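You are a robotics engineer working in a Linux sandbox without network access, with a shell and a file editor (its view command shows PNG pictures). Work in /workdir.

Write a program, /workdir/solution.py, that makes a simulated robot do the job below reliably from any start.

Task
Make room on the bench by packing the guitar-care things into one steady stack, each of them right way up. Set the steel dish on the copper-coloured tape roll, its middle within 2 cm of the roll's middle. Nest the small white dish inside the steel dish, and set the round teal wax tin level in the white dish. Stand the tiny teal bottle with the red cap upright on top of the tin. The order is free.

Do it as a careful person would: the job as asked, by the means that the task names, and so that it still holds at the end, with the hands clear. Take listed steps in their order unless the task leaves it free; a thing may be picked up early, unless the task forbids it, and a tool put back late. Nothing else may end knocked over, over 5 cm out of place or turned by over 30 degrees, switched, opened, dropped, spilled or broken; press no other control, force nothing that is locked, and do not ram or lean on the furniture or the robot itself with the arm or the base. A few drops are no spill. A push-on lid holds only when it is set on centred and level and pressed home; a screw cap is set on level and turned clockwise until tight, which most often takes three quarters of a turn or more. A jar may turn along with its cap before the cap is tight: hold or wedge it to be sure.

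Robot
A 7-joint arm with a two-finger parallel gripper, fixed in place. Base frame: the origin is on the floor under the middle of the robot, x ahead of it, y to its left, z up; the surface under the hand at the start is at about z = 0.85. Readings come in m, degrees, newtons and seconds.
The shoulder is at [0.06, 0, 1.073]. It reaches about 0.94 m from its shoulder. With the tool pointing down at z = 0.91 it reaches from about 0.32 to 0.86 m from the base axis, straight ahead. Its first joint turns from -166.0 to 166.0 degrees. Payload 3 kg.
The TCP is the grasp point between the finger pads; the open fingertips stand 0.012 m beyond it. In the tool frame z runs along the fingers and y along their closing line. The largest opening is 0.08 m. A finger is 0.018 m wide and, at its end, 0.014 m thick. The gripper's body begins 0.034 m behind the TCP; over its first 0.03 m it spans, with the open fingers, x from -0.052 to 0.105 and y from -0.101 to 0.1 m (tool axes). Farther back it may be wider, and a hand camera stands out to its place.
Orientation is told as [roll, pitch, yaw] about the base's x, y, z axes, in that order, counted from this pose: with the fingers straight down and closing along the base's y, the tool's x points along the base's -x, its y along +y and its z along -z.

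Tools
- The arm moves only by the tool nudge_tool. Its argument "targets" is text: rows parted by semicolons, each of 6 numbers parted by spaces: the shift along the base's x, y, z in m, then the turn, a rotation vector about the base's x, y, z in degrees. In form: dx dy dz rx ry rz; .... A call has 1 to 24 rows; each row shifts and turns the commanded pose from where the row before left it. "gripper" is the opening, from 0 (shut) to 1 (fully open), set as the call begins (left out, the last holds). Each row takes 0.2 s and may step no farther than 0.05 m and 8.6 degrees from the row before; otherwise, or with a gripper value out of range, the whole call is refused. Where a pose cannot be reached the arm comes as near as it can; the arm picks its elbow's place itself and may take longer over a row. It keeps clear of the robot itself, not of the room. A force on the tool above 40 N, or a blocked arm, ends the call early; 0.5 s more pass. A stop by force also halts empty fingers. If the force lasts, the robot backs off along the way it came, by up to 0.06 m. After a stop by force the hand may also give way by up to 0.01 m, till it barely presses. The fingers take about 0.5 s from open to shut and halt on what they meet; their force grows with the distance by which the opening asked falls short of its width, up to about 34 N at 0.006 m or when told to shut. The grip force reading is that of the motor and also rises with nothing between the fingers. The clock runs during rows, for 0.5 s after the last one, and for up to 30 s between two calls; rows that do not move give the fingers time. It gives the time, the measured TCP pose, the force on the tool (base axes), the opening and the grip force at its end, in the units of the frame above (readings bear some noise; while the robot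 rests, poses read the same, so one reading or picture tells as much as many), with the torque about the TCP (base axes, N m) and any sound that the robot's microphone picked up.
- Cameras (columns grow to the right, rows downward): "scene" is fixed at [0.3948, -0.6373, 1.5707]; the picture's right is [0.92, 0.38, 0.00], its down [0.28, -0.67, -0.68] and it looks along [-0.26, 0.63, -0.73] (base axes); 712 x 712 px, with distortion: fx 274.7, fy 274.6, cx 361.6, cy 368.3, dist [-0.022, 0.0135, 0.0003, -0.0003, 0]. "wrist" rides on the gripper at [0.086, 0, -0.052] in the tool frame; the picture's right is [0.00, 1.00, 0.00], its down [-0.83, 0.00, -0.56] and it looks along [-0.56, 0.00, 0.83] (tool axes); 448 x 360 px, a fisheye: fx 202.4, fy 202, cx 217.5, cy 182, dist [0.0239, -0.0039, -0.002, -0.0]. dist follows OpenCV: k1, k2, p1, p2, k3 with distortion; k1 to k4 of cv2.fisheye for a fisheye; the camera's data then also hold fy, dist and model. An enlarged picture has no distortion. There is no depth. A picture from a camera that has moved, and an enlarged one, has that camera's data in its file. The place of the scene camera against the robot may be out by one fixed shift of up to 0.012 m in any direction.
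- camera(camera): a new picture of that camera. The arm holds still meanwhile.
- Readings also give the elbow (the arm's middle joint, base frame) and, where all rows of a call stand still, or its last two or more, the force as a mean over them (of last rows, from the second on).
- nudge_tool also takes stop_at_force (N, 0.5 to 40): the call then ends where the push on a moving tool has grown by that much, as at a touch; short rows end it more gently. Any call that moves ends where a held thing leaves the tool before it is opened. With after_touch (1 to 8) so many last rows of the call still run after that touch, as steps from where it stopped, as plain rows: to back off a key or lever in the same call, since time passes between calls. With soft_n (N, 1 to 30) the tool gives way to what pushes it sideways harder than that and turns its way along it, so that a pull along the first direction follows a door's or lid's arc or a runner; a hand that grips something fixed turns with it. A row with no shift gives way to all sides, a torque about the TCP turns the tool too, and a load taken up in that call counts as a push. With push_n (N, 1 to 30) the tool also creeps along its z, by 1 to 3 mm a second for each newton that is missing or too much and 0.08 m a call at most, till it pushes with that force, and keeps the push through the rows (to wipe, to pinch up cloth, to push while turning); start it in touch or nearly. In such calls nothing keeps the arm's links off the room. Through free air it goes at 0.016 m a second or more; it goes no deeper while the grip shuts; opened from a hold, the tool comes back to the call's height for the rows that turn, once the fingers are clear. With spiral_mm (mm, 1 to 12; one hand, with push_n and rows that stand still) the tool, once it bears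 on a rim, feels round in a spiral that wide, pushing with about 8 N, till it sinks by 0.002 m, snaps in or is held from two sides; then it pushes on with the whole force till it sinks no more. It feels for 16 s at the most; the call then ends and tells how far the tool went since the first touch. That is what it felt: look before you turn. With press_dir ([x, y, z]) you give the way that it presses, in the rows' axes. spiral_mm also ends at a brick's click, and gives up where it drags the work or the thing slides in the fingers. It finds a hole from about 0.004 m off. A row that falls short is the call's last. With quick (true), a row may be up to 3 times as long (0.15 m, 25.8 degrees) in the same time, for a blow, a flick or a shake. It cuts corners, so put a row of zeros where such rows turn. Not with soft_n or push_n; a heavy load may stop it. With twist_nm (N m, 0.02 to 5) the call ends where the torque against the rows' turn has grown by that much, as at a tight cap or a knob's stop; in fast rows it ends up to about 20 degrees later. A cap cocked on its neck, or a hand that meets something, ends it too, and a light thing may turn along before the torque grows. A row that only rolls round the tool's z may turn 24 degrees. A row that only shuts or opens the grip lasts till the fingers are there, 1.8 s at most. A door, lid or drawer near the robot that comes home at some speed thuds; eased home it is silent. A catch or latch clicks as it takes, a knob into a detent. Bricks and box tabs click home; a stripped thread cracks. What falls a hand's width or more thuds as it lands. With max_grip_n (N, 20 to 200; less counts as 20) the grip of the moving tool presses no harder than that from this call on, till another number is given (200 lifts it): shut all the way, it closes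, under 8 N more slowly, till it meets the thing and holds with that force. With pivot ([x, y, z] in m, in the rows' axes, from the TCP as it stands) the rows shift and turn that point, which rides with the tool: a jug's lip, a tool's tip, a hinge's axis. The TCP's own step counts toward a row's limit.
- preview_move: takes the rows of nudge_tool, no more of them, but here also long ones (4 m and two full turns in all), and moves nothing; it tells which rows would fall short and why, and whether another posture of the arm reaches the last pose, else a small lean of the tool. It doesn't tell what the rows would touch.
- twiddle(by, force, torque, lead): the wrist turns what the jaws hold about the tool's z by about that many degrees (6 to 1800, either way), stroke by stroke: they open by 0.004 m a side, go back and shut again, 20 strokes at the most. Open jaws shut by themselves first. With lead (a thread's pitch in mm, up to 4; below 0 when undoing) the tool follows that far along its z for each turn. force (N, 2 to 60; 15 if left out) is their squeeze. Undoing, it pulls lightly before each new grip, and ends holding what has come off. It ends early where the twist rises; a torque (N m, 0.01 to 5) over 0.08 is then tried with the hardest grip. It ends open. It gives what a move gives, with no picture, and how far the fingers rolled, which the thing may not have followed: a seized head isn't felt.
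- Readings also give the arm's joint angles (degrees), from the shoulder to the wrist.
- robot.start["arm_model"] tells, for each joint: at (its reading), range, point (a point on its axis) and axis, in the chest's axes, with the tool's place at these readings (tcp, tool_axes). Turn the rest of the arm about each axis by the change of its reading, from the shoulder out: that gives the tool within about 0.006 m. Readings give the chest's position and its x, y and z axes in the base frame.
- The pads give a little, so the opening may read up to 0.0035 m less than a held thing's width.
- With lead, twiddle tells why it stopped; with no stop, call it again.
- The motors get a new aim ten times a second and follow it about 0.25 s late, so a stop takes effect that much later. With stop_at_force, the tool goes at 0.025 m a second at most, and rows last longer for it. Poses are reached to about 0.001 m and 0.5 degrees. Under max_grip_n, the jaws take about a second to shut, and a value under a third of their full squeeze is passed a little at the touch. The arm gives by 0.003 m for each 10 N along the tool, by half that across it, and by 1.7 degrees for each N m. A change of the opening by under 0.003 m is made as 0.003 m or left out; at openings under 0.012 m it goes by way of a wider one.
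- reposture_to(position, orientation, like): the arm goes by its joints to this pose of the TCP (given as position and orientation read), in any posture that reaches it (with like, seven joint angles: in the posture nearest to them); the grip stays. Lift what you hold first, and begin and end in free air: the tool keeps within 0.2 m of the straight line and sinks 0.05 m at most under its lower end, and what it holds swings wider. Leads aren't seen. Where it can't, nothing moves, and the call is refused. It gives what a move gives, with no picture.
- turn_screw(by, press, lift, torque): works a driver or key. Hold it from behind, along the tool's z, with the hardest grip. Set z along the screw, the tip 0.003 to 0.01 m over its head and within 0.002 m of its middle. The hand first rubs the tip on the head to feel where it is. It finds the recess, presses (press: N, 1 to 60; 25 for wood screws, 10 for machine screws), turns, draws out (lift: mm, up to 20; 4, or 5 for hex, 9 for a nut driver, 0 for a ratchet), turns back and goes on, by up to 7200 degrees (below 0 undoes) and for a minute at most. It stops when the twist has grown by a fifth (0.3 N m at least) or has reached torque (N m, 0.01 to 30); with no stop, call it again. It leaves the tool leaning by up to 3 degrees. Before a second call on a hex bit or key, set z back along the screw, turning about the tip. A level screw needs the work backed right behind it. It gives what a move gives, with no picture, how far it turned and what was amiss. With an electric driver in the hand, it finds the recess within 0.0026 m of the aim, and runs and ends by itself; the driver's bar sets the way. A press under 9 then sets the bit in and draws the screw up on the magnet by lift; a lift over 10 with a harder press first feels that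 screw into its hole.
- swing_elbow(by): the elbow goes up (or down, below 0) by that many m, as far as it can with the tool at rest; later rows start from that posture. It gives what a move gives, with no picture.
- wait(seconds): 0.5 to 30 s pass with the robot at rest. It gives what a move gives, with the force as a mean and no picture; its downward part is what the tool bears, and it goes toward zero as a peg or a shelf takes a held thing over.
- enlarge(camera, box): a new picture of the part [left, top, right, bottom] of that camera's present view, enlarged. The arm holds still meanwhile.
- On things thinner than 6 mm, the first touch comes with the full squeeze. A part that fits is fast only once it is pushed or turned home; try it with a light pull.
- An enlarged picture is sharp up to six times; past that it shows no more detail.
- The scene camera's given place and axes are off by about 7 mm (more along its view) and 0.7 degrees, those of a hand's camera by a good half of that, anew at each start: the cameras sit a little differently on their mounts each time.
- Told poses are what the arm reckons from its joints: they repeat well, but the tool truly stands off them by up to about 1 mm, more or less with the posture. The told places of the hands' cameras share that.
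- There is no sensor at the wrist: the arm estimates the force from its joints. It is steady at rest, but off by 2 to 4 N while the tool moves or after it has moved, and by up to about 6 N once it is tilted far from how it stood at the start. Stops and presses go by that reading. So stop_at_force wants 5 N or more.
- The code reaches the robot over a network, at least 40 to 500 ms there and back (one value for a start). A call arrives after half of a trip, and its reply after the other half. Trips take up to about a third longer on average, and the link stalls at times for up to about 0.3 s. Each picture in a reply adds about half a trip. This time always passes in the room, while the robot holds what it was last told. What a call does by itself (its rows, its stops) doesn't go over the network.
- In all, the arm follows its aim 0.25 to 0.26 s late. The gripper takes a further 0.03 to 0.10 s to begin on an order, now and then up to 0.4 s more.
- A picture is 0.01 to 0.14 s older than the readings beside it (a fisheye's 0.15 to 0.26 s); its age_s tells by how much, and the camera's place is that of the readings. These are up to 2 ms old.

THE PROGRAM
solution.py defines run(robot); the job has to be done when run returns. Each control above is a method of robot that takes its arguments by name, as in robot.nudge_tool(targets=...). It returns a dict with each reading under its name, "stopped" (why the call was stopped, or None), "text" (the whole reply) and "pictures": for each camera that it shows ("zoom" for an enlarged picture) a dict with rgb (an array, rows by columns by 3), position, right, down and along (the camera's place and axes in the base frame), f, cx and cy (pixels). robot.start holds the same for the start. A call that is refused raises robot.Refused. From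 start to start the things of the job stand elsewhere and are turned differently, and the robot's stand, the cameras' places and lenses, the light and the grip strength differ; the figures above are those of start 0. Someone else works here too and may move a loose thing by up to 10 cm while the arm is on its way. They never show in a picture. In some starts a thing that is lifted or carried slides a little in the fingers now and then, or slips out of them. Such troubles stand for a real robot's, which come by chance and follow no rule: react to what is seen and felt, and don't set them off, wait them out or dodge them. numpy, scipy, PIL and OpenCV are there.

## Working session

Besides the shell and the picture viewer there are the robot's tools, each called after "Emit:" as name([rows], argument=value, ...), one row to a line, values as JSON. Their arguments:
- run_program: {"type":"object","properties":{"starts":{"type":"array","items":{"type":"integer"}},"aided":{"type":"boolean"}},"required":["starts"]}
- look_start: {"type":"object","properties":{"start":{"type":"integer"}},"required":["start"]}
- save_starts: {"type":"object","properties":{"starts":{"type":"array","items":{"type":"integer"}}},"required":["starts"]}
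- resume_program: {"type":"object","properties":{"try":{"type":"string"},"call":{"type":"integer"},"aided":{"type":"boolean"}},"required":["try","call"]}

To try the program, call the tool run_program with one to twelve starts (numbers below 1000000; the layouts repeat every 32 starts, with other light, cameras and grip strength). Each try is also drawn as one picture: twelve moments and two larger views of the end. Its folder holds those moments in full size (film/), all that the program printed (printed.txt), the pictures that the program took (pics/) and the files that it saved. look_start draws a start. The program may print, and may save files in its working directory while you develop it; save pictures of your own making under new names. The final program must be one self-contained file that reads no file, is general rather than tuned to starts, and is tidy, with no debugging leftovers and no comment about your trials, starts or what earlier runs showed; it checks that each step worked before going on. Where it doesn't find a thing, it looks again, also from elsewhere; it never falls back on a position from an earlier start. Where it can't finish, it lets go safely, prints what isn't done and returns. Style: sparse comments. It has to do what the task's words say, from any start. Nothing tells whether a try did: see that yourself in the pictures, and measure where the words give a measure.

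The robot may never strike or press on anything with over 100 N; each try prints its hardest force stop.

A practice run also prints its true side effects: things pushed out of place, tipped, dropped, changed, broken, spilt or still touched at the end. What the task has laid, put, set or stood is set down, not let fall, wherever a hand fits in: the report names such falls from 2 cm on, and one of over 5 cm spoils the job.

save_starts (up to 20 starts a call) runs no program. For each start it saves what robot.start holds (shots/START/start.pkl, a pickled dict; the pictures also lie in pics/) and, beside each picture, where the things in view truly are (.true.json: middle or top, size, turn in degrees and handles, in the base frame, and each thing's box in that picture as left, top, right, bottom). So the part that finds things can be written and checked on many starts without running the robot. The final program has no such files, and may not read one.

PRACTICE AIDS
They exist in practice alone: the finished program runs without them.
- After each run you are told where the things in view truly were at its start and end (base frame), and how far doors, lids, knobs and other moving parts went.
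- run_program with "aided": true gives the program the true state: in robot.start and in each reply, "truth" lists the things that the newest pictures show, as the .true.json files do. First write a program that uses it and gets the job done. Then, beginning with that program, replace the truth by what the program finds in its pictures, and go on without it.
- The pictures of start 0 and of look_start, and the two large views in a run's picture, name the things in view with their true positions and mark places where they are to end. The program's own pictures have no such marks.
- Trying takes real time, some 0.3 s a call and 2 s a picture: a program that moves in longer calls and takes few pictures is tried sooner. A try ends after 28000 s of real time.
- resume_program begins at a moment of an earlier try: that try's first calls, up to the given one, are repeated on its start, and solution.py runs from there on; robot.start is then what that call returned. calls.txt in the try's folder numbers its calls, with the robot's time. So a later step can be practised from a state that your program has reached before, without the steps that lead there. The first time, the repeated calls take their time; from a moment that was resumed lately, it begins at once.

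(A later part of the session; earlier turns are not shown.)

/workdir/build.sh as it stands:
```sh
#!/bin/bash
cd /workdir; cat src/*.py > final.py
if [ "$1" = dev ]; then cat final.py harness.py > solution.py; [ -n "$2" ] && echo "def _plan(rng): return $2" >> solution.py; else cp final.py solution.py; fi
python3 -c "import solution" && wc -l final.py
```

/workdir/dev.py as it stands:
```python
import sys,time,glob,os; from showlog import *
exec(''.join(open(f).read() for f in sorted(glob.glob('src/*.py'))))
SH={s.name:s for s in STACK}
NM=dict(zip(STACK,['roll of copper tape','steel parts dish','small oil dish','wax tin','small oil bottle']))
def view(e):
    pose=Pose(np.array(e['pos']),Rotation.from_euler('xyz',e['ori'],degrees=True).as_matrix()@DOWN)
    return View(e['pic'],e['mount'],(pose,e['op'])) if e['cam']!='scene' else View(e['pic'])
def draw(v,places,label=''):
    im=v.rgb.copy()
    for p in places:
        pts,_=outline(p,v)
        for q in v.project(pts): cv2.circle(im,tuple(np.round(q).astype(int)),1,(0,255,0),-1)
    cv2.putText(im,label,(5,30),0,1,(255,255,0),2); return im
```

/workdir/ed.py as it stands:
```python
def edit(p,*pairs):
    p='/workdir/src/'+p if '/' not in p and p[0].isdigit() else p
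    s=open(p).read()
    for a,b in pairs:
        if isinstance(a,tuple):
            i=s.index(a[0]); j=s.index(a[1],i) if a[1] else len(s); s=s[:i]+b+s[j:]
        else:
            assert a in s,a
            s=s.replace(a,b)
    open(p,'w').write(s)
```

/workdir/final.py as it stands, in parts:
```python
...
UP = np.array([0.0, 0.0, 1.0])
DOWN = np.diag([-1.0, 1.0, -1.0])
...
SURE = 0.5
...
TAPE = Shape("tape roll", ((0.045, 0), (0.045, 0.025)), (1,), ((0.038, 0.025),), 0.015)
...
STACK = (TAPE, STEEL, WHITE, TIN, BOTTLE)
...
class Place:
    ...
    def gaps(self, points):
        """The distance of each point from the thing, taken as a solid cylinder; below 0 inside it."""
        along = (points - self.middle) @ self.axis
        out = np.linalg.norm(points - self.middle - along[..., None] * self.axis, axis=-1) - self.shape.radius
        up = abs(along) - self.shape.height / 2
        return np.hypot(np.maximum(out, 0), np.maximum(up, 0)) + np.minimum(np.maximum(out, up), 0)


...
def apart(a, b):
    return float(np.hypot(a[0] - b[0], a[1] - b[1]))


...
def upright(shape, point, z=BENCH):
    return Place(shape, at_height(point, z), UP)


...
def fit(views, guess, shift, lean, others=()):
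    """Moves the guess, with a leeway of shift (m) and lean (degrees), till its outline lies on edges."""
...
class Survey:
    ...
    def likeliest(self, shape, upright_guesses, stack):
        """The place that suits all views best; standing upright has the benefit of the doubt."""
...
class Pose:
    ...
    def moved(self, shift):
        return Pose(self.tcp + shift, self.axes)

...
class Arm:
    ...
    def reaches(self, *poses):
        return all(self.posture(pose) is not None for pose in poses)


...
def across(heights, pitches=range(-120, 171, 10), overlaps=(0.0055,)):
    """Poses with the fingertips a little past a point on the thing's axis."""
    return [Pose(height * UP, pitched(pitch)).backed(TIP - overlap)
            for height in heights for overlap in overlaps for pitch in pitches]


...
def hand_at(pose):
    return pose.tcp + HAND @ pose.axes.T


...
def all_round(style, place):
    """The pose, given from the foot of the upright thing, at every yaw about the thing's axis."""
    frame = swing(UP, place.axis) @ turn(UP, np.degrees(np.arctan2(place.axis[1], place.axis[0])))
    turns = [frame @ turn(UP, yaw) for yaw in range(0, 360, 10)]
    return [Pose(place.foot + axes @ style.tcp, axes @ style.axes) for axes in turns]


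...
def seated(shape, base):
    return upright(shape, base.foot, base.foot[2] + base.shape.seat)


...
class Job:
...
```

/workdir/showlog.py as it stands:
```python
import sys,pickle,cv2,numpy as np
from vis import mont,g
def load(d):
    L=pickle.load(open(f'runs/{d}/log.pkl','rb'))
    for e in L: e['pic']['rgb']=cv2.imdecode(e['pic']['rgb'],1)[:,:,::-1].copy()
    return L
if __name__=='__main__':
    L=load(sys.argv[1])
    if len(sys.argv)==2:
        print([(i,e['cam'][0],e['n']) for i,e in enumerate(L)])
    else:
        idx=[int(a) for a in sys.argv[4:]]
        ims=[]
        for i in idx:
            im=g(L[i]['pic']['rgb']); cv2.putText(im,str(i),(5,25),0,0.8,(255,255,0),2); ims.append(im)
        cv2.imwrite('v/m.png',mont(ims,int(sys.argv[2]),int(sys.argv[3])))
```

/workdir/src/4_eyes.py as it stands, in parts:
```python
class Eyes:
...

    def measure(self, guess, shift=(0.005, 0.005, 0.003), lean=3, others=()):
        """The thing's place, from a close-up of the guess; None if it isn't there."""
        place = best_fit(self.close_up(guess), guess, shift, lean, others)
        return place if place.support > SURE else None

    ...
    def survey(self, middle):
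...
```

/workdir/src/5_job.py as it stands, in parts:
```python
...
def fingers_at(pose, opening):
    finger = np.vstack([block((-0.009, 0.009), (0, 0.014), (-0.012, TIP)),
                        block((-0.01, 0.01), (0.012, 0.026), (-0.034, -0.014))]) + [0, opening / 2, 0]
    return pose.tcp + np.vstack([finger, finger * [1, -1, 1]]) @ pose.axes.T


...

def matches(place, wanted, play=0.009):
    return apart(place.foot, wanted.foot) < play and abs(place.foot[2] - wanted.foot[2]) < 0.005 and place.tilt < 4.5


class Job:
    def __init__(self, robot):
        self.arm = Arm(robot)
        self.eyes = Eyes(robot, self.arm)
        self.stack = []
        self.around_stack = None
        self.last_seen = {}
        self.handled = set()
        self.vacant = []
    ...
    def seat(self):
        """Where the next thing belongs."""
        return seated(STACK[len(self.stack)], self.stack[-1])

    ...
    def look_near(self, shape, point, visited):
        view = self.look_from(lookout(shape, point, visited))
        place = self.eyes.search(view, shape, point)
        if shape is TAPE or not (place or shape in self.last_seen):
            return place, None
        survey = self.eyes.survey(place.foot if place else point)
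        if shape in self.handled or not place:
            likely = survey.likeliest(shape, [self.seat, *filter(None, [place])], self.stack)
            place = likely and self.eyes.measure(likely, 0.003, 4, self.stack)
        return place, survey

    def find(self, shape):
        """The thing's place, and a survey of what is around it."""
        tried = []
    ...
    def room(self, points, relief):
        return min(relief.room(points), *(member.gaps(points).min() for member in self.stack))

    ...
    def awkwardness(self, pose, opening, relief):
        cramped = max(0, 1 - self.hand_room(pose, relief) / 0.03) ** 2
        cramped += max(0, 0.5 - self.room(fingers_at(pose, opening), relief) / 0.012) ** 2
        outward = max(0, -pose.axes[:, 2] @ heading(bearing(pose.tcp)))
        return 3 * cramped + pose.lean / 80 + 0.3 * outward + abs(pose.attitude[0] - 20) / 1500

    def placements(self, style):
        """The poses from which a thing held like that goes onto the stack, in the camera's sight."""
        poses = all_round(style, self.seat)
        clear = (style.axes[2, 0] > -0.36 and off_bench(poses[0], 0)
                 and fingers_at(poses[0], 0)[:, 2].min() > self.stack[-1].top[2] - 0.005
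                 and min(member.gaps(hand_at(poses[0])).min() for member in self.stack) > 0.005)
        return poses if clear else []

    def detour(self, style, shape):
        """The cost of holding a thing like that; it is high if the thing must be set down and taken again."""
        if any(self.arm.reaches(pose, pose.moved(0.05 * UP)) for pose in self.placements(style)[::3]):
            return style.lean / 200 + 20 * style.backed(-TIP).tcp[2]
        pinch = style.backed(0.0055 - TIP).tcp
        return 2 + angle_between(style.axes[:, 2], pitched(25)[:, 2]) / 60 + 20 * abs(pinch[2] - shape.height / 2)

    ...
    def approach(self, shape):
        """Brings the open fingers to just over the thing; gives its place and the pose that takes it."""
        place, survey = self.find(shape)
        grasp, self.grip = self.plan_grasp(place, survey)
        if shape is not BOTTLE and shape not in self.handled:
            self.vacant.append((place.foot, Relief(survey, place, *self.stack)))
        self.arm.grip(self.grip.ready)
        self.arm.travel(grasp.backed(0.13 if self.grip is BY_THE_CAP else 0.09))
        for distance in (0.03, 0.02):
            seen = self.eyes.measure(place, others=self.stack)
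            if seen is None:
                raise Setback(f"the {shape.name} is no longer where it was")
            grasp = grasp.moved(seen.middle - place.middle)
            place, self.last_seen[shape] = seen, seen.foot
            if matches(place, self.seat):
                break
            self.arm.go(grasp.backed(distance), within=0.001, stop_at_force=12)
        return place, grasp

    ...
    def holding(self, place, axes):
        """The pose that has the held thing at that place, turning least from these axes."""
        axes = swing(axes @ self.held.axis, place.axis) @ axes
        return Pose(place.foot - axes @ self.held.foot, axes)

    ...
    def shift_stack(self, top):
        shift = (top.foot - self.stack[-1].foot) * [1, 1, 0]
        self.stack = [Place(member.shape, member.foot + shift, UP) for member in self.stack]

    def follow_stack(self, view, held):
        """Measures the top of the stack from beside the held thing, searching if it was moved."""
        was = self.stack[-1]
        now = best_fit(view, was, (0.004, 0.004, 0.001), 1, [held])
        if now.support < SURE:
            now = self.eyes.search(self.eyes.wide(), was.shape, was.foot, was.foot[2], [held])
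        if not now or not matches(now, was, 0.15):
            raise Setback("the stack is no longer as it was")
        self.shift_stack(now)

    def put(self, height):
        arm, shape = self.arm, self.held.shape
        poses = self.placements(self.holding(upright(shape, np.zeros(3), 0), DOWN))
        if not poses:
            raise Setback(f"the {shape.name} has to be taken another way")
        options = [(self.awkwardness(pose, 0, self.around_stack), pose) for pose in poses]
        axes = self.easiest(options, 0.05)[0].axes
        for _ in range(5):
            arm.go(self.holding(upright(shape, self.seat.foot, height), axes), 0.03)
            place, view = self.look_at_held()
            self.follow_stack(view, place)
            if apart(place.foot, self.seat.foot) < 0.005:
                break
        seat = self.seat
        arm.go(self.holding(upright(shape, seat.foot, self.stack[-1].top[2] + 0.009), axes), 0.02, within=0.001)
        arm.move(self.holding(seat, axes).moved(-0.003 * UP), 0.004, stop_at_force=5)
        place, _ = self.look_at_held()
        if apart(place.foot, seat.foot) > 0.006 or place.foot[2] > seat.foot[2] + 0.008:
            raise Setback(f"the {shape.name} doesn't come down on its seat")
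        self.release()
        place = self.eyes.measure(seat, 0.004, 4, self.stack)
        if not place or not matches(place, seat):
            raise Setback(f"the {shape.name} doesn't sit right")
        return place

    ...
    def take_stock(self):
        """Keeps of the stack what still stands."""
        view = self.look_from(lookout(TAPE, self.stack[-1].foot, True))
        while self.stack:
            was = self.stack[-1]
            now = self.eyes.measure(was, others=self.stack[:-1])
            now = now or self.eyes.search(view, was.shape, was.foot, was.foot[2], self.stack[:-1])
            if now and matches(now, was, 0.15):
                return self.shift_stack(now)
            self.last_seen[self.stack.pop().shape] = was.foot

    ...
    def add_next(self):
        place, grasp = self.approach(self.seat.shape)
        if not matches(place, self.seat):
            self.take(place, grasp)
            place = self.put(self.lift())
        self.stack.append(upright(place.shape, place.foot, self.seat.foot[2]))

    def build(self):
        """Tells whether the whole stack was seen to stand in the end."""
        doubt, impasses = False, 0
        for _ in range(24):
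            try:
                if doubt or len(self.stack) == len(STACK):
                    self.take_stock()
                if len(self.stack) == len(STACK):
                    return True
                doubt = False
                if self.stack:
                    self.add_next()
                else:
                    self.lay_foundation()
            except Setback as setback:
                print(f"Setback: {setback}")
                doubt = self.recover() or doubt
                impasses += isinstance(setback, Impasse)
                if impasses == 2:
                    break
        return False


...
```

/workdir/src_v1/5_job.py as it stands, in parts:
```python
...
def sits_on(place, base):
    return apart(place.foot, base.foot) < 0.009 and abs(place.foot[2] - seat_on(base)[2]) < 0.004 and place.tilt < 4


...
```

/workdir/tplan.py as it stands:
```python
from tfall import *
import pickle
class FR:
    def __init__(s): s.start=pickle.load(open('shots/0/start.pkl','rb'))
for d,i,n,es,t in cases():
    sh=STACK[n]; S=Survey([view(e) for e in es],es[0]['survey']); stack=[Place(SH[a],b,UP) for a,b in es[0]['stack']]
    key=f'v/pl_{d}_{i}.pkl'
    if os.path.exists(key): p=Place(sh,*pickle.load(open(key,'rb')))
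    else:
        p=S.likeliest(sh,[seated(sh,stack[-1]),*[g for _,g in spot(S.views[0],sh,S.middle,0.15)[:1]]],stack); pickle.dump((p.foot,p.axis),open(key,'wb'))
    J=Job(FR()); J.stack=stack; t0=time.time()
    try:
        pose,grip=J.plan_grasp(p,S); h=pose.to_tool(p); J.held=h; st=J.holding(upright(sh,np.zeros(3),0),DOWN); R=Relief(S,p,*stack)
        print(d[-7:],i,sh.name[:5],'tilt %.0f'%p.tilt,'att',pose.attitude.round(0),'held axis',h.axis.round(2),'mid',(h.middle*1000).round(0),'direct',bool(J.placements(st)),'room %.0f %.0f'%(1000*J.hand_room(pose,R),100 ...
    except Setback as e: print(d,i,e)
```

```bash
cd /workdir && cat tsurv.py; python3 showlog.py 017_start72 | tail -c 1500
```

```text
from dev import *
def surveys(d):
    L=load(d); out=[]; i=0
    while i<len(L):
        if 'survey' in L[i]:
            nxt=[f for e in L[i+3:i+5] for f in e.get('fits',[])]
            out.append((i,L[i:i+3],nxt)); i+=3
        else: i+=1
    return L,out
if __name__=='__main__':
    for d in sys.argv[1:]:
        L,S=surveys(d); last=None
        for i,es,nxt in S:
            T=es[-1]['truth']; n=len(es[0]['stack'])
            if n==0 or n>4: continue
            t=T.get(NM[STACK[n]])
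            key=(n,t and t['tilt'],t and tuple(np.round(t['centre'],2)))
            if t and key!=last and (t['tilt']>3 or t['centre'][2]>0.88): print(d,i,STACK[n].name,t['tilt'],t['centre'])
            last=key
6), (138, 'z', 307), (139, 'z', 311), (140, 'z', 313), (141, 'w', 322), (142, 'z', 323), (143, 'z', 324), (144, 'z', 326), (145, 'z', 328), (146, 'z', 329), (147, 'z', 333), (148, 'z', 335), (149, 'z', 341), (150, 'w', 347), (151, 'z', 348), (152, 'z', 349), (153, 'z', 351), (154, 'z', 353), (155, 'z', 354), (156, 'z', 358), (157, 'z', 360), (158, 'w', 369), (159, 'z', 370), (160, 'z', 371), (161, 'z', 373), (162, 'z', 375), (163, 's', 376), (164, 'w', 379), (165, 'z', 380), (166, 'z', 381), (167, 'z', 383), (168, 'z', 385), (169, 'w', 388), (170, 'z', 389), (171, 'z', 390), (172, 'z', 391), (173, 'z', 392), (174, 'z', 394), (175, 'z', 396), (176, 'w', 399), (177, 'z', 400), (178, 'z', 401), (179, 'z', 402), (180, 'z', 403), (181, 'z', 405), (182, 'z', 407), (183, 'w', 410), (184, 'z', 411), (185, 'z', 412), (186, 'z', 414), (187, 'z', 416), (188, 'w', 419), (189, 'z', 420), (190, 'z', 422), (191, 'z', 424), (192, 'w', 428), (193, 'z', 429), (194, 'z', 431), (195, 'z', 433), (196, 'w', 437), (197, 'z', 438), (198, 'z', 440), (199, 'z', 442), (200, 'w', 445), (201, 'z', 446), (202, 'z', 448), (203, 'z', 450), (204, 'w', 454), (205, 's', 455), (206, 'w', 459), (207, 's', 460), (208, 'w', 464), (209, 's', 465), (210, 'w', 469), (211, 's', 470), (212, 'w', 474), (213, 'z', 475), (214, 'z', 476), (215, 'z', 477), (216, 'z', 478), (217, 'z', 480), (218, 'z', 482), (219, 'w', 485), (220, 'z', 486), (221, 'z', 487), (222, 'z', 488), (223, 'z', 489), (224, 'z', 491), (225, 'z', 493)]
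```

```bash
cd /workdir && python3 showlog.py 017_start72 4 380 54 57 64 131 139 140 146 148
```

```text
(no output)
```

View /workdir/v/m.png

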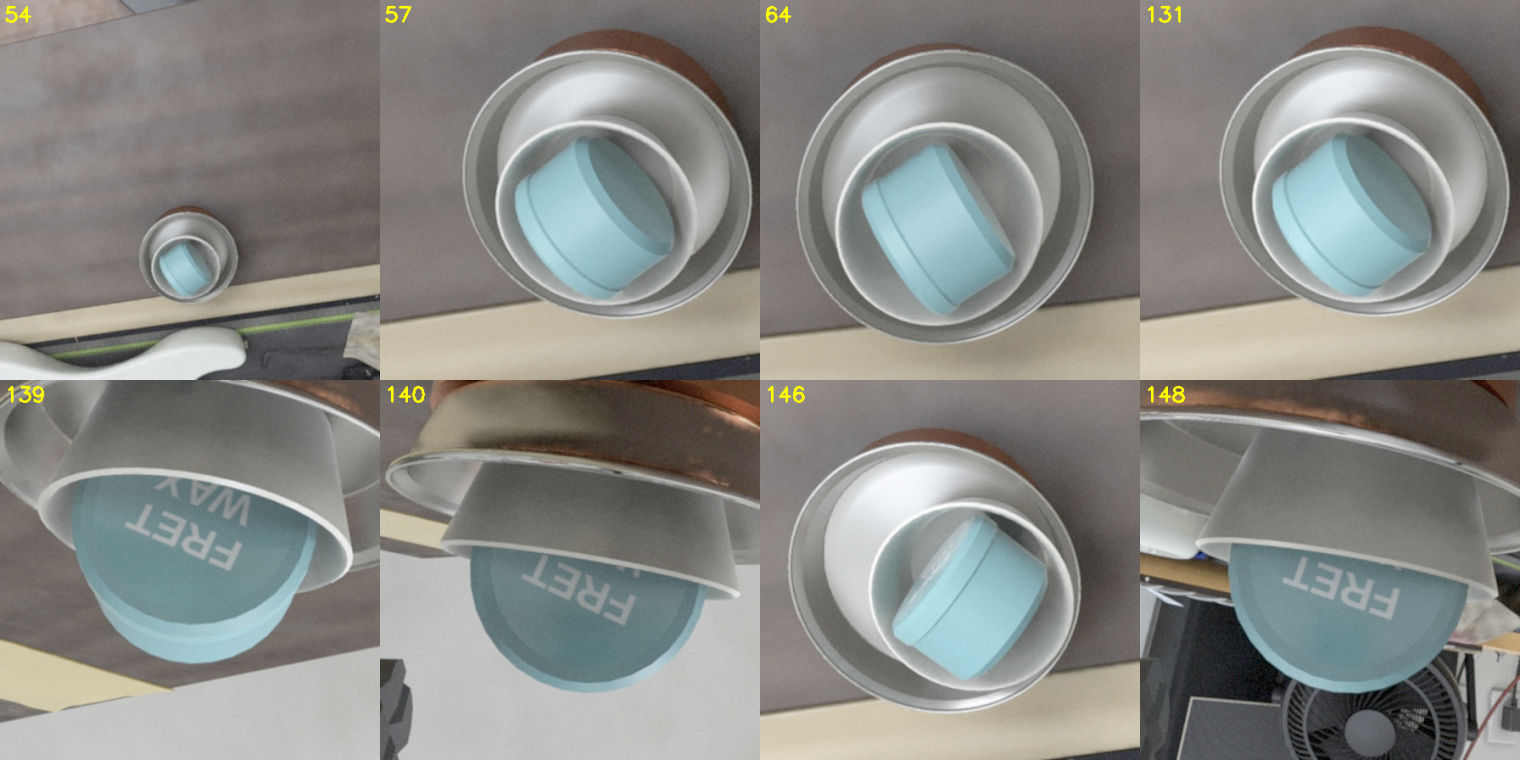

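```bash
cd /workdir && cat > ttilt.py <<'E'
import re,glob,collections,numpy as np
R=collections.defaultdict(list)
for f in sorted(glob.glob('runs/01[4-9]*/trace.txt')+glob.glob('runs/0[2-9]*/trace.txt')):
    for l in open(f):
        m=re.match(r'\s+fit (.*) pic \d+ sup ([\d.]+) foot \[(.*?)\] tilt ([\d.]+) d .* ERR \[(.*?)\] (\d+)',l)
        if m and float(m[2])>0.5 and int(m[6])==0:
            z=float(m[3].split(',')[2]); e=np.array(eval('['+m[5]+']'))
            zs={'steel dish':.865,'white dish':.879,'wax tin':.885,'oil bottle':.915}.get(m[1])
            if zs and abs(z-zs)<0.005: R[m[1]].append((float(m[4]),float(m[2]),abs(e[2])))
for k,v in R.items():
    v=np.array(v); print(k,len(v),'tilt',np.percentile(v[:,0],[50,90,98,100]).round(1),'sup',np.percentile(v[:,1],[0,5,50]).round(2),'ez',np.percentile(v[:,2],[50,95,100]).round(1))
E
python3 ttilt.py; time python3 tplan.py new 2>&1 | tail -60
```

```text
steel dish 64 tilt [0.4 0.8 1.  1.2] sup [0.67 0.69 0.8 ] ez [0.4 1.  1.3]
white dish 60 tilt [0.5 0.8 1.2 3.2] sup [0.51 0.57 0.76] ez [0.4 1.1 4.6]
wax tin 21 tilt [0.4 0.7 1.1 1.4] sup [0.63 0.65 0.73] ez [0.7 1.3 1.3]
oil bottle 30 tilt [0.4 0.9 1.3 1.4] sup [0.66 0.73 0.83] ez [0.4 2.4 4.3]
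start25 48 oil b tilt 91 att [ 24.   0. -16.   0.] held axis [ 0.97  0.   -0.26] mid [-2.  0.  7.] direct True room 108 165 0s
start71 65 oil b tilt 89 att [203.  -0. -14.   0.] held axis [ 0.97 -0.   -0.26] mid [-2. -0.  7.] direct True room 30 24 0s
start72 20 steel tilt 1 att [ 25. -20.  -0.   0.] held axis [ 0.01 -0.35 -0.94] mid [  0. -40.  30.] direct True room 54 13 0s
start72 37 white tilt 3 att [25.  0.  0.  0.] held axis [-0.03  0.05 -1.  ] mid [-0.  1. 18.] direct True room 41 24 1s
start72 48 white tilt 3 att [19.  0.  0.  0.] held axis [ 0.    0.05 -1.  ] mid [ 0.  1. 18.] direct True room 44 5 1s
start72 67 wax t tilt 46 att [132.  -0.  -6.   0.] held axis [ 0.64 -0.   -0.77] mid [-8. -0. 19.] direct True room 53 8 2s
start72 85 wax t tilt 13 att [-4. -2.  3.  0.] held axis [-0.17  0.   -0.98] mid [ 2.  0. 21.] direct True room 48 4 3s
start72 94 wax t tilt 5 att [19.  0.  0.  0.] held axis [-0.09 -0.   -1.  ] mid [-1. -0. 22.] direct True room 48 2 2s
start72 142 oil b tilt 88 att [94. -0. 27.  0.] held axis [ 0.91 -0.    0.42] mid [-2. -0.  6.] direct False room 20 7 0s
start72 153 oil b tilt 91 att [ 69.  -0. -16.   0.] held axis [ 0.97 -0.   -0.26] mid [-2. -0.  7.] direct True room 39 84 0s
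start73 19 steel tilt 18 att [94. -3. -3.  0.] held axis [-0.   -0.34 -0.94] mid [ -0. -40.  30.] direct True room 30 6 0s
start73 40 white tilt 178 att [ 22.  -1. -22.   0.] held axis [0.34 0.   0.94] mid [-1.  0.  5.] direct False room 41 42 0s
start74 20 steel tilt 1 att [ 23. -20.  -0.   0.] held axis [ 0.01 -0.35 -0.94] mid [  0. -40.  30.] direct True room 53 12 0s
start74 36 white tilt 0 att [44.  0.  0.  0.] held axis [-0. -0. -1.] mid [-0. -0. 18.] direct True room 29 20 1s
start74 47 white tilt 54 att [-60.   0.  -4.   0.] held axis [ 0.77  0.   -0.64] mid [-8.  0. 14.] direct True room 37 32 1s
start74 82 wax t tilt 89 att [52. -1. -0.  0.] held axis [-0. -1. -0.] mid [-0. -0. 22.] direct False room 34 9 2s
start74 134 wax t tilt 90 att [143.  -0. -40.   0.] held axis [ 0.77 -0.   -0.64] mid [-9. -0. 17.] direct True room 33 0 2s
start74 169 wax t tilt 88 att [148.  -0. -38.   0.] held axis [ 0.77 -0.   -0.64] mid [-9. -0. 17.] direct True room 29 -1 2s
start74 178 wax t tilt 90 att [ 28.  21. -29.   0.] held axis [ 0.87  0.   -0.5 ] mid [ 0.  0. 10.] direct False room 28 18 1s
start75 20 steel tilt 1 att [ 17. -20.  -0.   0.] held axis [ 0.   -0.35 -0.94] mid [  0. -40.  30.] direct True room 54 12 0s
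start75 35 white tilt 21 att [-43.   0.   1.   0.] held axis [-0.34  0.   -0.94] mid [ 4.  0. 17.] direct True room 41 12 2s
start75 54 wax t tilt 180 att [-15.  -0. -20.   0.] held axis [0.34 0.   0.94] mid [0. 0. 6.] direct False room 41 64 1s
start72 20 steel tilt 1 att [ 25. -20.  -0.   0.] held axis [ 0.02 -0.34 -0.94] mid [  0. -40.  30.] direct True room 53 12 0s
start72 36 white tilt 3 att [25.  0.  0.  0.] held axis [-0.03  0.05 -1.  ] mid [-0.  1. 18.] direct True room 44 24 1s
start72 54 wax t tilt 90 att [130.  -0. -40.   0.] held axis [ 0.77 -0.   -0.64] mid [-9. -0. 17.] direct True room 26 0 2s
start72 143 wax t tilt 88 att [ 54. -11. -37.   0.] held axis [ 0.77  0.   -0.64] mid [-9.  0. 17.] direct True room 27 -2 2s
start72 152 wax t tilt 93 att [-116.    3.   20.    0.] held axis [ 0. -1.  0.] mid [ 0. -0. 22.] direct False room 37 3 1s
Traceback (most recent call last):
  File "/workdir/tplan.py", line 10, in <module>
    p=S.likeliest(sh,[seated(sh,stack[-1]),*[g for _,g in spot(S.views[0],sh,S.middle,0.15)[:1]]],stack); pickle.dump((p.foot,p.axis),open(key,'wb'))
                                                                                                                       ^^^^^^
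AttributeError: 'NoneType' object has no attribute 'foot'
real	2m41.359s
user	3m26.401s
sys	0m2.805s
```

```bash
cd /workdir && cp -r src src_v3 && python3 - <<'E'
from ed import edit
edit('5_job.py',
(('def matches(','class Job:'),'''def sits_on(place, seat):
    return apart(place.foot, seat.foot) < 0.009 and abs(place.foot[2] - seat.foot[2]) < 0.005 and place.tilt < 3


def still_stands(now, was):
    return now is not None and now.support > SURE and abs(now.foot[2] - was.foot[2]) < 0.005 and now.tilt < 7


'''),
('''        if shape in self.handled or not place:
            likely = survey.likeliest(shape, [self.seat, *filter(None, [place])], self.stack)
            place = likely and self.eyes.measure(likely, 0.003, 4, self.stack)
''','''        if shape in self.handled or not place:
            top = fit(survey.views, self.stack[-1], (0.008, 0.008, 0.001), 1)
            if still_stands(top, self.stack[-1]):
                self.shift_stack(top)
            likely = survey.likeliest(shape, [self.seat, *filter(None, [place])], self.stack)
            place = likely and self.eyes.measure(likely, 0.002, 4, self.stack, least=0.8 * SURE)
'''),
('''        cramped += max(0, 0.5 - self.room(fingers_at(pose, opening), relief) / 0.012) ** 2''',
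 '''        cramped += max(0, 1 - self.room(fingers_at(pose, opening), relief) / 0.006) ** 2'''),
('''    def placements(self, style):''','''    def placements(self, style, gap):'''),
('''for member in self.stack) > 0.005)''','''for member in self.stack) > gap)'''),
('''self.placements(style)[::3]''','''self.placements(style, 0.008)[::3]'''),
('''self.placements(self.holding(upright(shape, np.zeros(3), 0), DOWN))''','''self.placements(self.holding(upright(shape, np.zeros(3), 0), DOWN), 0.003)'''),
('''if matches(place, self.seat):''','''if sits_on(place, self.seat):'''),
('''if not matches(place, self.seat):''','''if not sits_on(place, self.seat):'''),
('''if not now or not matches(now, was, 0.15):''','''if not still_stands(now, was):'''),
('''if not place or not matches(place, seat):''','''if not place or not sits_on(place, seat):'''),
('''if now and matches(now, was, 0.15):''','''if still_stands(now, was):'''),
('range(24):','range(30):'),
)
edit('4_eyes.py',
('''lean=3, others=()):
        """The thing's place, from''','''lean=3, others=(), least=SURE):
        """The thing's place, from'''),
('place if place.support > SURE else None','place if place.support > least else None'))
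E
sed -i 's/J.placements(st)/J.placements(st,0.003)/; s/pickle.dump((p.foot,p.axis),open(key,.wb.))/p and pickle.dump((p.foot,p.axis),open(key,"wb"))/; s/^    J=Job(FR())/    if not p: print(d,i,"none"); continue\n    J=Job(FR())/' tplan.py; grep -n matches src/*; time python3 tplan.py 2>&1 | tail -60
```

```text
start25 48 oil b tilt 91 att [ 24.   0. -16.   0.] held axis [ 0.97  0.   -0.26] mid [-2.  0.  7.] direct True room 108 165 1s
start71 65 oil b tilt 89 att [203.  -0. -14.   0.] held axis [ 0.97 -0.   -0.26] mid [-2. -0.  7.] direct True room 30 24 1s
start72 20 steel tilt 1 att [ 25. -20.  -0.   0.] held axis [ 0.01 -0.35 -0.94] mid [  0. -40.  30.] direct True room 54 13 0s
start72 37 white tilt 3 att [25.  0.  0.  0.] held axis [-0.03  0.05 -1.  ] mid [-0.  1. 18.] direct True room 41 24 1s
start72 48 white tilt 3 att [19.  0.  0.  0.] held axis [ 0.    0.05 -1.  ] mid [ 0.  1. 18.] direct True room 44 5 1s
start72 67 wax t tilt 46 att [132.  -0.  -6.   0.] held axis [ 0.64 -0.   -0.77] mid [-8. -0. 19.] direct True room 53 8 3s
start72 85 wax t tilt 13 att [-4. -2.  3.  0.] held axis [-0.17  0.   -0.98] mid [ 2.  0. 21.] direct True room 48 4 3s
start72 94 wax t tilt 5 att [19.  0.  0.  0.] held axis [-0.09 -0.   -1.  ] mid [-1. -0. 22.] direct True room 48 2 3s
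start72 142 oil b tilt 88 att [94. -0. 27.  0.] held axis [ 0.91 -0.    0.42] mid [-2. -0.  6.] direct False room 20 7 1s
start72 153 oil b tilt 91 att [ 69.  -0. -16.   0.] held axis [ 0.97 -0.   -0.26] mid [-2. -0.  7.] direct True room 39 84 0s
start73 19 steel tilt 18 att [94. -3. -3.  0.] held axis [-0.   -0.34 -0.94] mid [ -0. -40.  30.] direct True room 30 6 0s
start73 40 white tilt 178 att [ 22.  -1. -22.   0.] held axis [0.34 0.   0.94] mid [-1.  0.  5.] direct False room 41 42 1s
start74 20 steel tilt 1 att [ 23. -20.  -0.   0.] held axis [ 0.01 -0.35 -0.94] mid [  0. -40.  30.] direct True room 53 12 0s
start74 36 white tilt 0 att [44.  0.  0.  0.] held axis [-0. -0. -1.] mid [-0. -0. 18.] direct True room 29 20 1s
start74 47 white tilt 54 att [-60.   0.  -4.   0.] held axis [ 0.77  0.   -0.64] mid [-8.  0. 14.] direct True room 37 32 1s
start74 82 wax t tilt 89 att [52. -1. -0.  0.] held axis [-0. -1. -0.] mid [-0. -0. 22.] direct False room 34 9 1s
start74 134 wax t tilt 90 att [52.  0. -0.  0.] held axis [-0. -1. -0.] mid [-0. -0. 22.] direct False room 53 12 2s
start74 169 wax t tilt 88 att [57. -2. -0.  0.] held axis [-0. -1. -0.] mid [-0. -0. 22.] direct False room 50 9 2s
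start74 178 wax t tilt 90 att [ 28.  21. -29.   0.] held axis [ 0.87  0.   -0.5 ] mid [ 0.  0. 10.] direct False room 28 18 1s
start75 20 steel tilt 1 att [ 17. -20.  -0.   0.] held axis [ 0.   -0.35 -0.94] mid [  0. -40.  30.] direct True room 54 12 0s
start75 35 white tilt 21 att [-43.   0.   1.   0.] held axis [-0.34  0.   -0.94] mid [ 4.  0. 17.] direct True room 41 12 2s
start75 54 wax t tilt 180 att [-15.  -0. -20.   0.] held axis [0.34 0.   0.94] mid [0. 0. 6.] direct False room 41 64 1s
start72 20 steel tilt 1 att [ 25. -20.  -0.   0.] held axis [ 0.02 -0.34 -0.94] mid [  0. -40.  30.] direct True room 53 12 0s
start72 36 white tilt 3 att [25.  0.  0.  0.] held axis [-0.03  0.05 -1.  ] mid [-0.  1. 18.] direct True room 44 24 1s
start72 54 wax t tilt 90 att [39. -0. -0.  0.] held axis [-0. -1. -0.] mid [-0. -0. 22.] direct False room 45 3 2s
start72 143 wax t tilt 88 att [ 49. -10.   2.   0.] held axis [ 1.  0. -0.] mid [-12.   0.   9.] direct False room 32 3 2s
start72 152 wax t tilt 93 att [-116.    3.   20.    0.] held axis [ 0. -1.  0.] mid [ 0. -0. 22.] direct False room 37 3 2s
017_start72 160 none
start73 36 steel tilt 0 att [ 23. -20.  -0.   0.] held axis [-0.   -0.35 -0.94] mid [ -0. -40.  30.] direct True room 70 24 0s
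start73 56 white tilt 178 att [ 19.  -1. -22.   0.] held axis [0.34 0.   0.94] mid [-1.  0.  5.] direct False room 33 46 0s
start73 66 white tilt 74 att [90. -0.  6.  0.] held axis [ 0.98 -0.   -0.17] mid [-1. -0.  7.] direct False room 26 95 1s
start73 94 wax t tilt 10 att [175.   3.  11.   0.] held axis [ 0.34 -0.   -0.94] mid [-4. -0. 18.] direct True room 30 25 2s
start73 202 wax t tilt 90 att [94. 10.  0.  0.] held axis [ 1. -0. -0.] mid [ 0. -0.  9.] direct False room 30 102 1s
start73 238 oil b tilt 88 att [33. -0.  3.  0.] held axis [-1.   -0.   -0.09] mid [ 2. -0.  7.] direct False room 33 8 0s
start73 248 oil b tilt 92 att [35.  0. 27.  0.] held axis [-0.91  0.   -0.42] mid [2. 0. 7.] direct False room 85 141 1s
start73 258 oil b tilt 92 att [193.  -0. -17.   0.] held axis [ 0.97 -0.   -0.26] mid [-2. -0.  7.] direct True room 124 149 0s
start73 266 oil b tilt 92 att [122.  -0.   8.   0.] held axis [ 0.98 -0.    0.17] mid [-2. -0.  6.] direct False room 25 9 0s
start73 274 oil b tilt 90 att [109.  -0.   0.   0.] held axis [ 1. -0. -0.] mid [-2. -0.  6.] direct False room 10 13 1s
start73 284 oil b tilt 88 att [ 95.  -0. -13.   0.] held axis [ 0.97 -0.   -0.26] mid [-2. -0.  7.] direct True room 3 6 0s
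start74 20 steel tilt 23 att [48.  3. -0.  0.] held axis [-0.   -0.34 -0.94] mid [ -0. -40.  30.] direct True room 72 29 0s
start74 39 white tilt 0 att [74.  0. 20.  0.] held axis [ 0.34 -0.01 -0.94] mid [-4. -0. 17.] direct True room 7 9 1s
start74 57 wax t tilt 60 att [127.  -0. -20.   0.] held axis [ 0.64 -0.   -0.77] mid [-8. -0. 19.] direct True room 44 4 2s
017_start74 75 none
start74 91 oil b tilt 81 att [ 93.  -0. -11.   0.] held axis [ 0.94 -0.   -0.34] mid [-2. -0.  7.] direct True room 11 9 0s
start74 146 wax t tilt 4 att [19.  0.  0.  0.] held axis [ 0.01  0.07 -1.  ] mid [ 0.  1. 22.] direct True room 30 2 2s
start75 19 steel tilt 14 att [ 6. -6. -2.  0.] held axis [ 0.   -0.34 -0.94] mid [  0. -40.  30.] direct True room 68 23 0s
start75 47 white tilt 1 att [-41.   0.   0.   0.] held axis [-0.01  0.   -1.  ] mid [-0.  0. 18.] direct True room 6 4 1s
start75 65 wax t tilt 16 att [48. -3. -6.  0.] held axis [ 0.17  0.   -0.98] mid [-2.  0. 18.] direct True room 28 18 3s
start75 111 wax t tilt 90 att [ 87.  -0. -30.   0.] held axis [ 0.87 -0.   -0.5 ] mid [ 0. -0.  7.] direct False room 28 70 1s
start75 154 oil b tilt 92 att [207.  -0. -22.   0.] held axis [ 0.94 -0.   -0.34] mid [-2. -0.  7.] direct True room 11 25 0s
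real	5m23.062s
user	7m6.294s
sys	0m13.454s
```

```bash
cd /workdir && cat > t6.py <<'E'
from dev import *
import pickle
class FR:
    def __init__(s): s.start=pickle.load(open('shots/0/start.pkl','rb'))
J=Job(FR()); J.stack=[upright(TAPE,np.array([0.5,0,0]))]
for s in STACK[1:4]: J.stack.append(seated(s,J.stack[-1]))
for p in range(65,90,2):
    st=across([0.025],[p])[0]; pose=all_round(st,J.seat)[0]
    print(p,bool(J.placements(st,0.003)),bool(J.placements(st,0.008)),[round(1000*m.gaps(hand_at(pose)).min()) for m in J.stack],round(1000*(fingers_at(pose,0)[:,2].min()-J.stack[-1].top[2])),sum(J.arm.reaches(q,q.moved(0.05*UP)) for q in all_round(st,J.seat)))
E
python3 t6.py; ./build.sh dev
```

```text
65 True True [39, 19, 26, 31] 15 30
67 True True [37, 17, 24, 30] 15 30
69 True True [34, 14, 22, 28] 15 30
71 True True [32, 12, 21, 27] 15 30
73 True True [30, 10, 20, 26] 15 30
75 True False [28, 7, 18, 25] 15 30
77 True False [25, 5, 17, 24] 15 30
79 False False [23, 3, 16, 23] 15 30
81 False False [21, 0, 15, 22] 15 30
83 False False [19, -1, 13, 20] 15 30
85 False False [17, -3, 12, 19] 16 30
87 False False [15, -4, 11, 18] 16 30
89 False False [14, -6, 9, 17] 15 29
1247 final.py
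```

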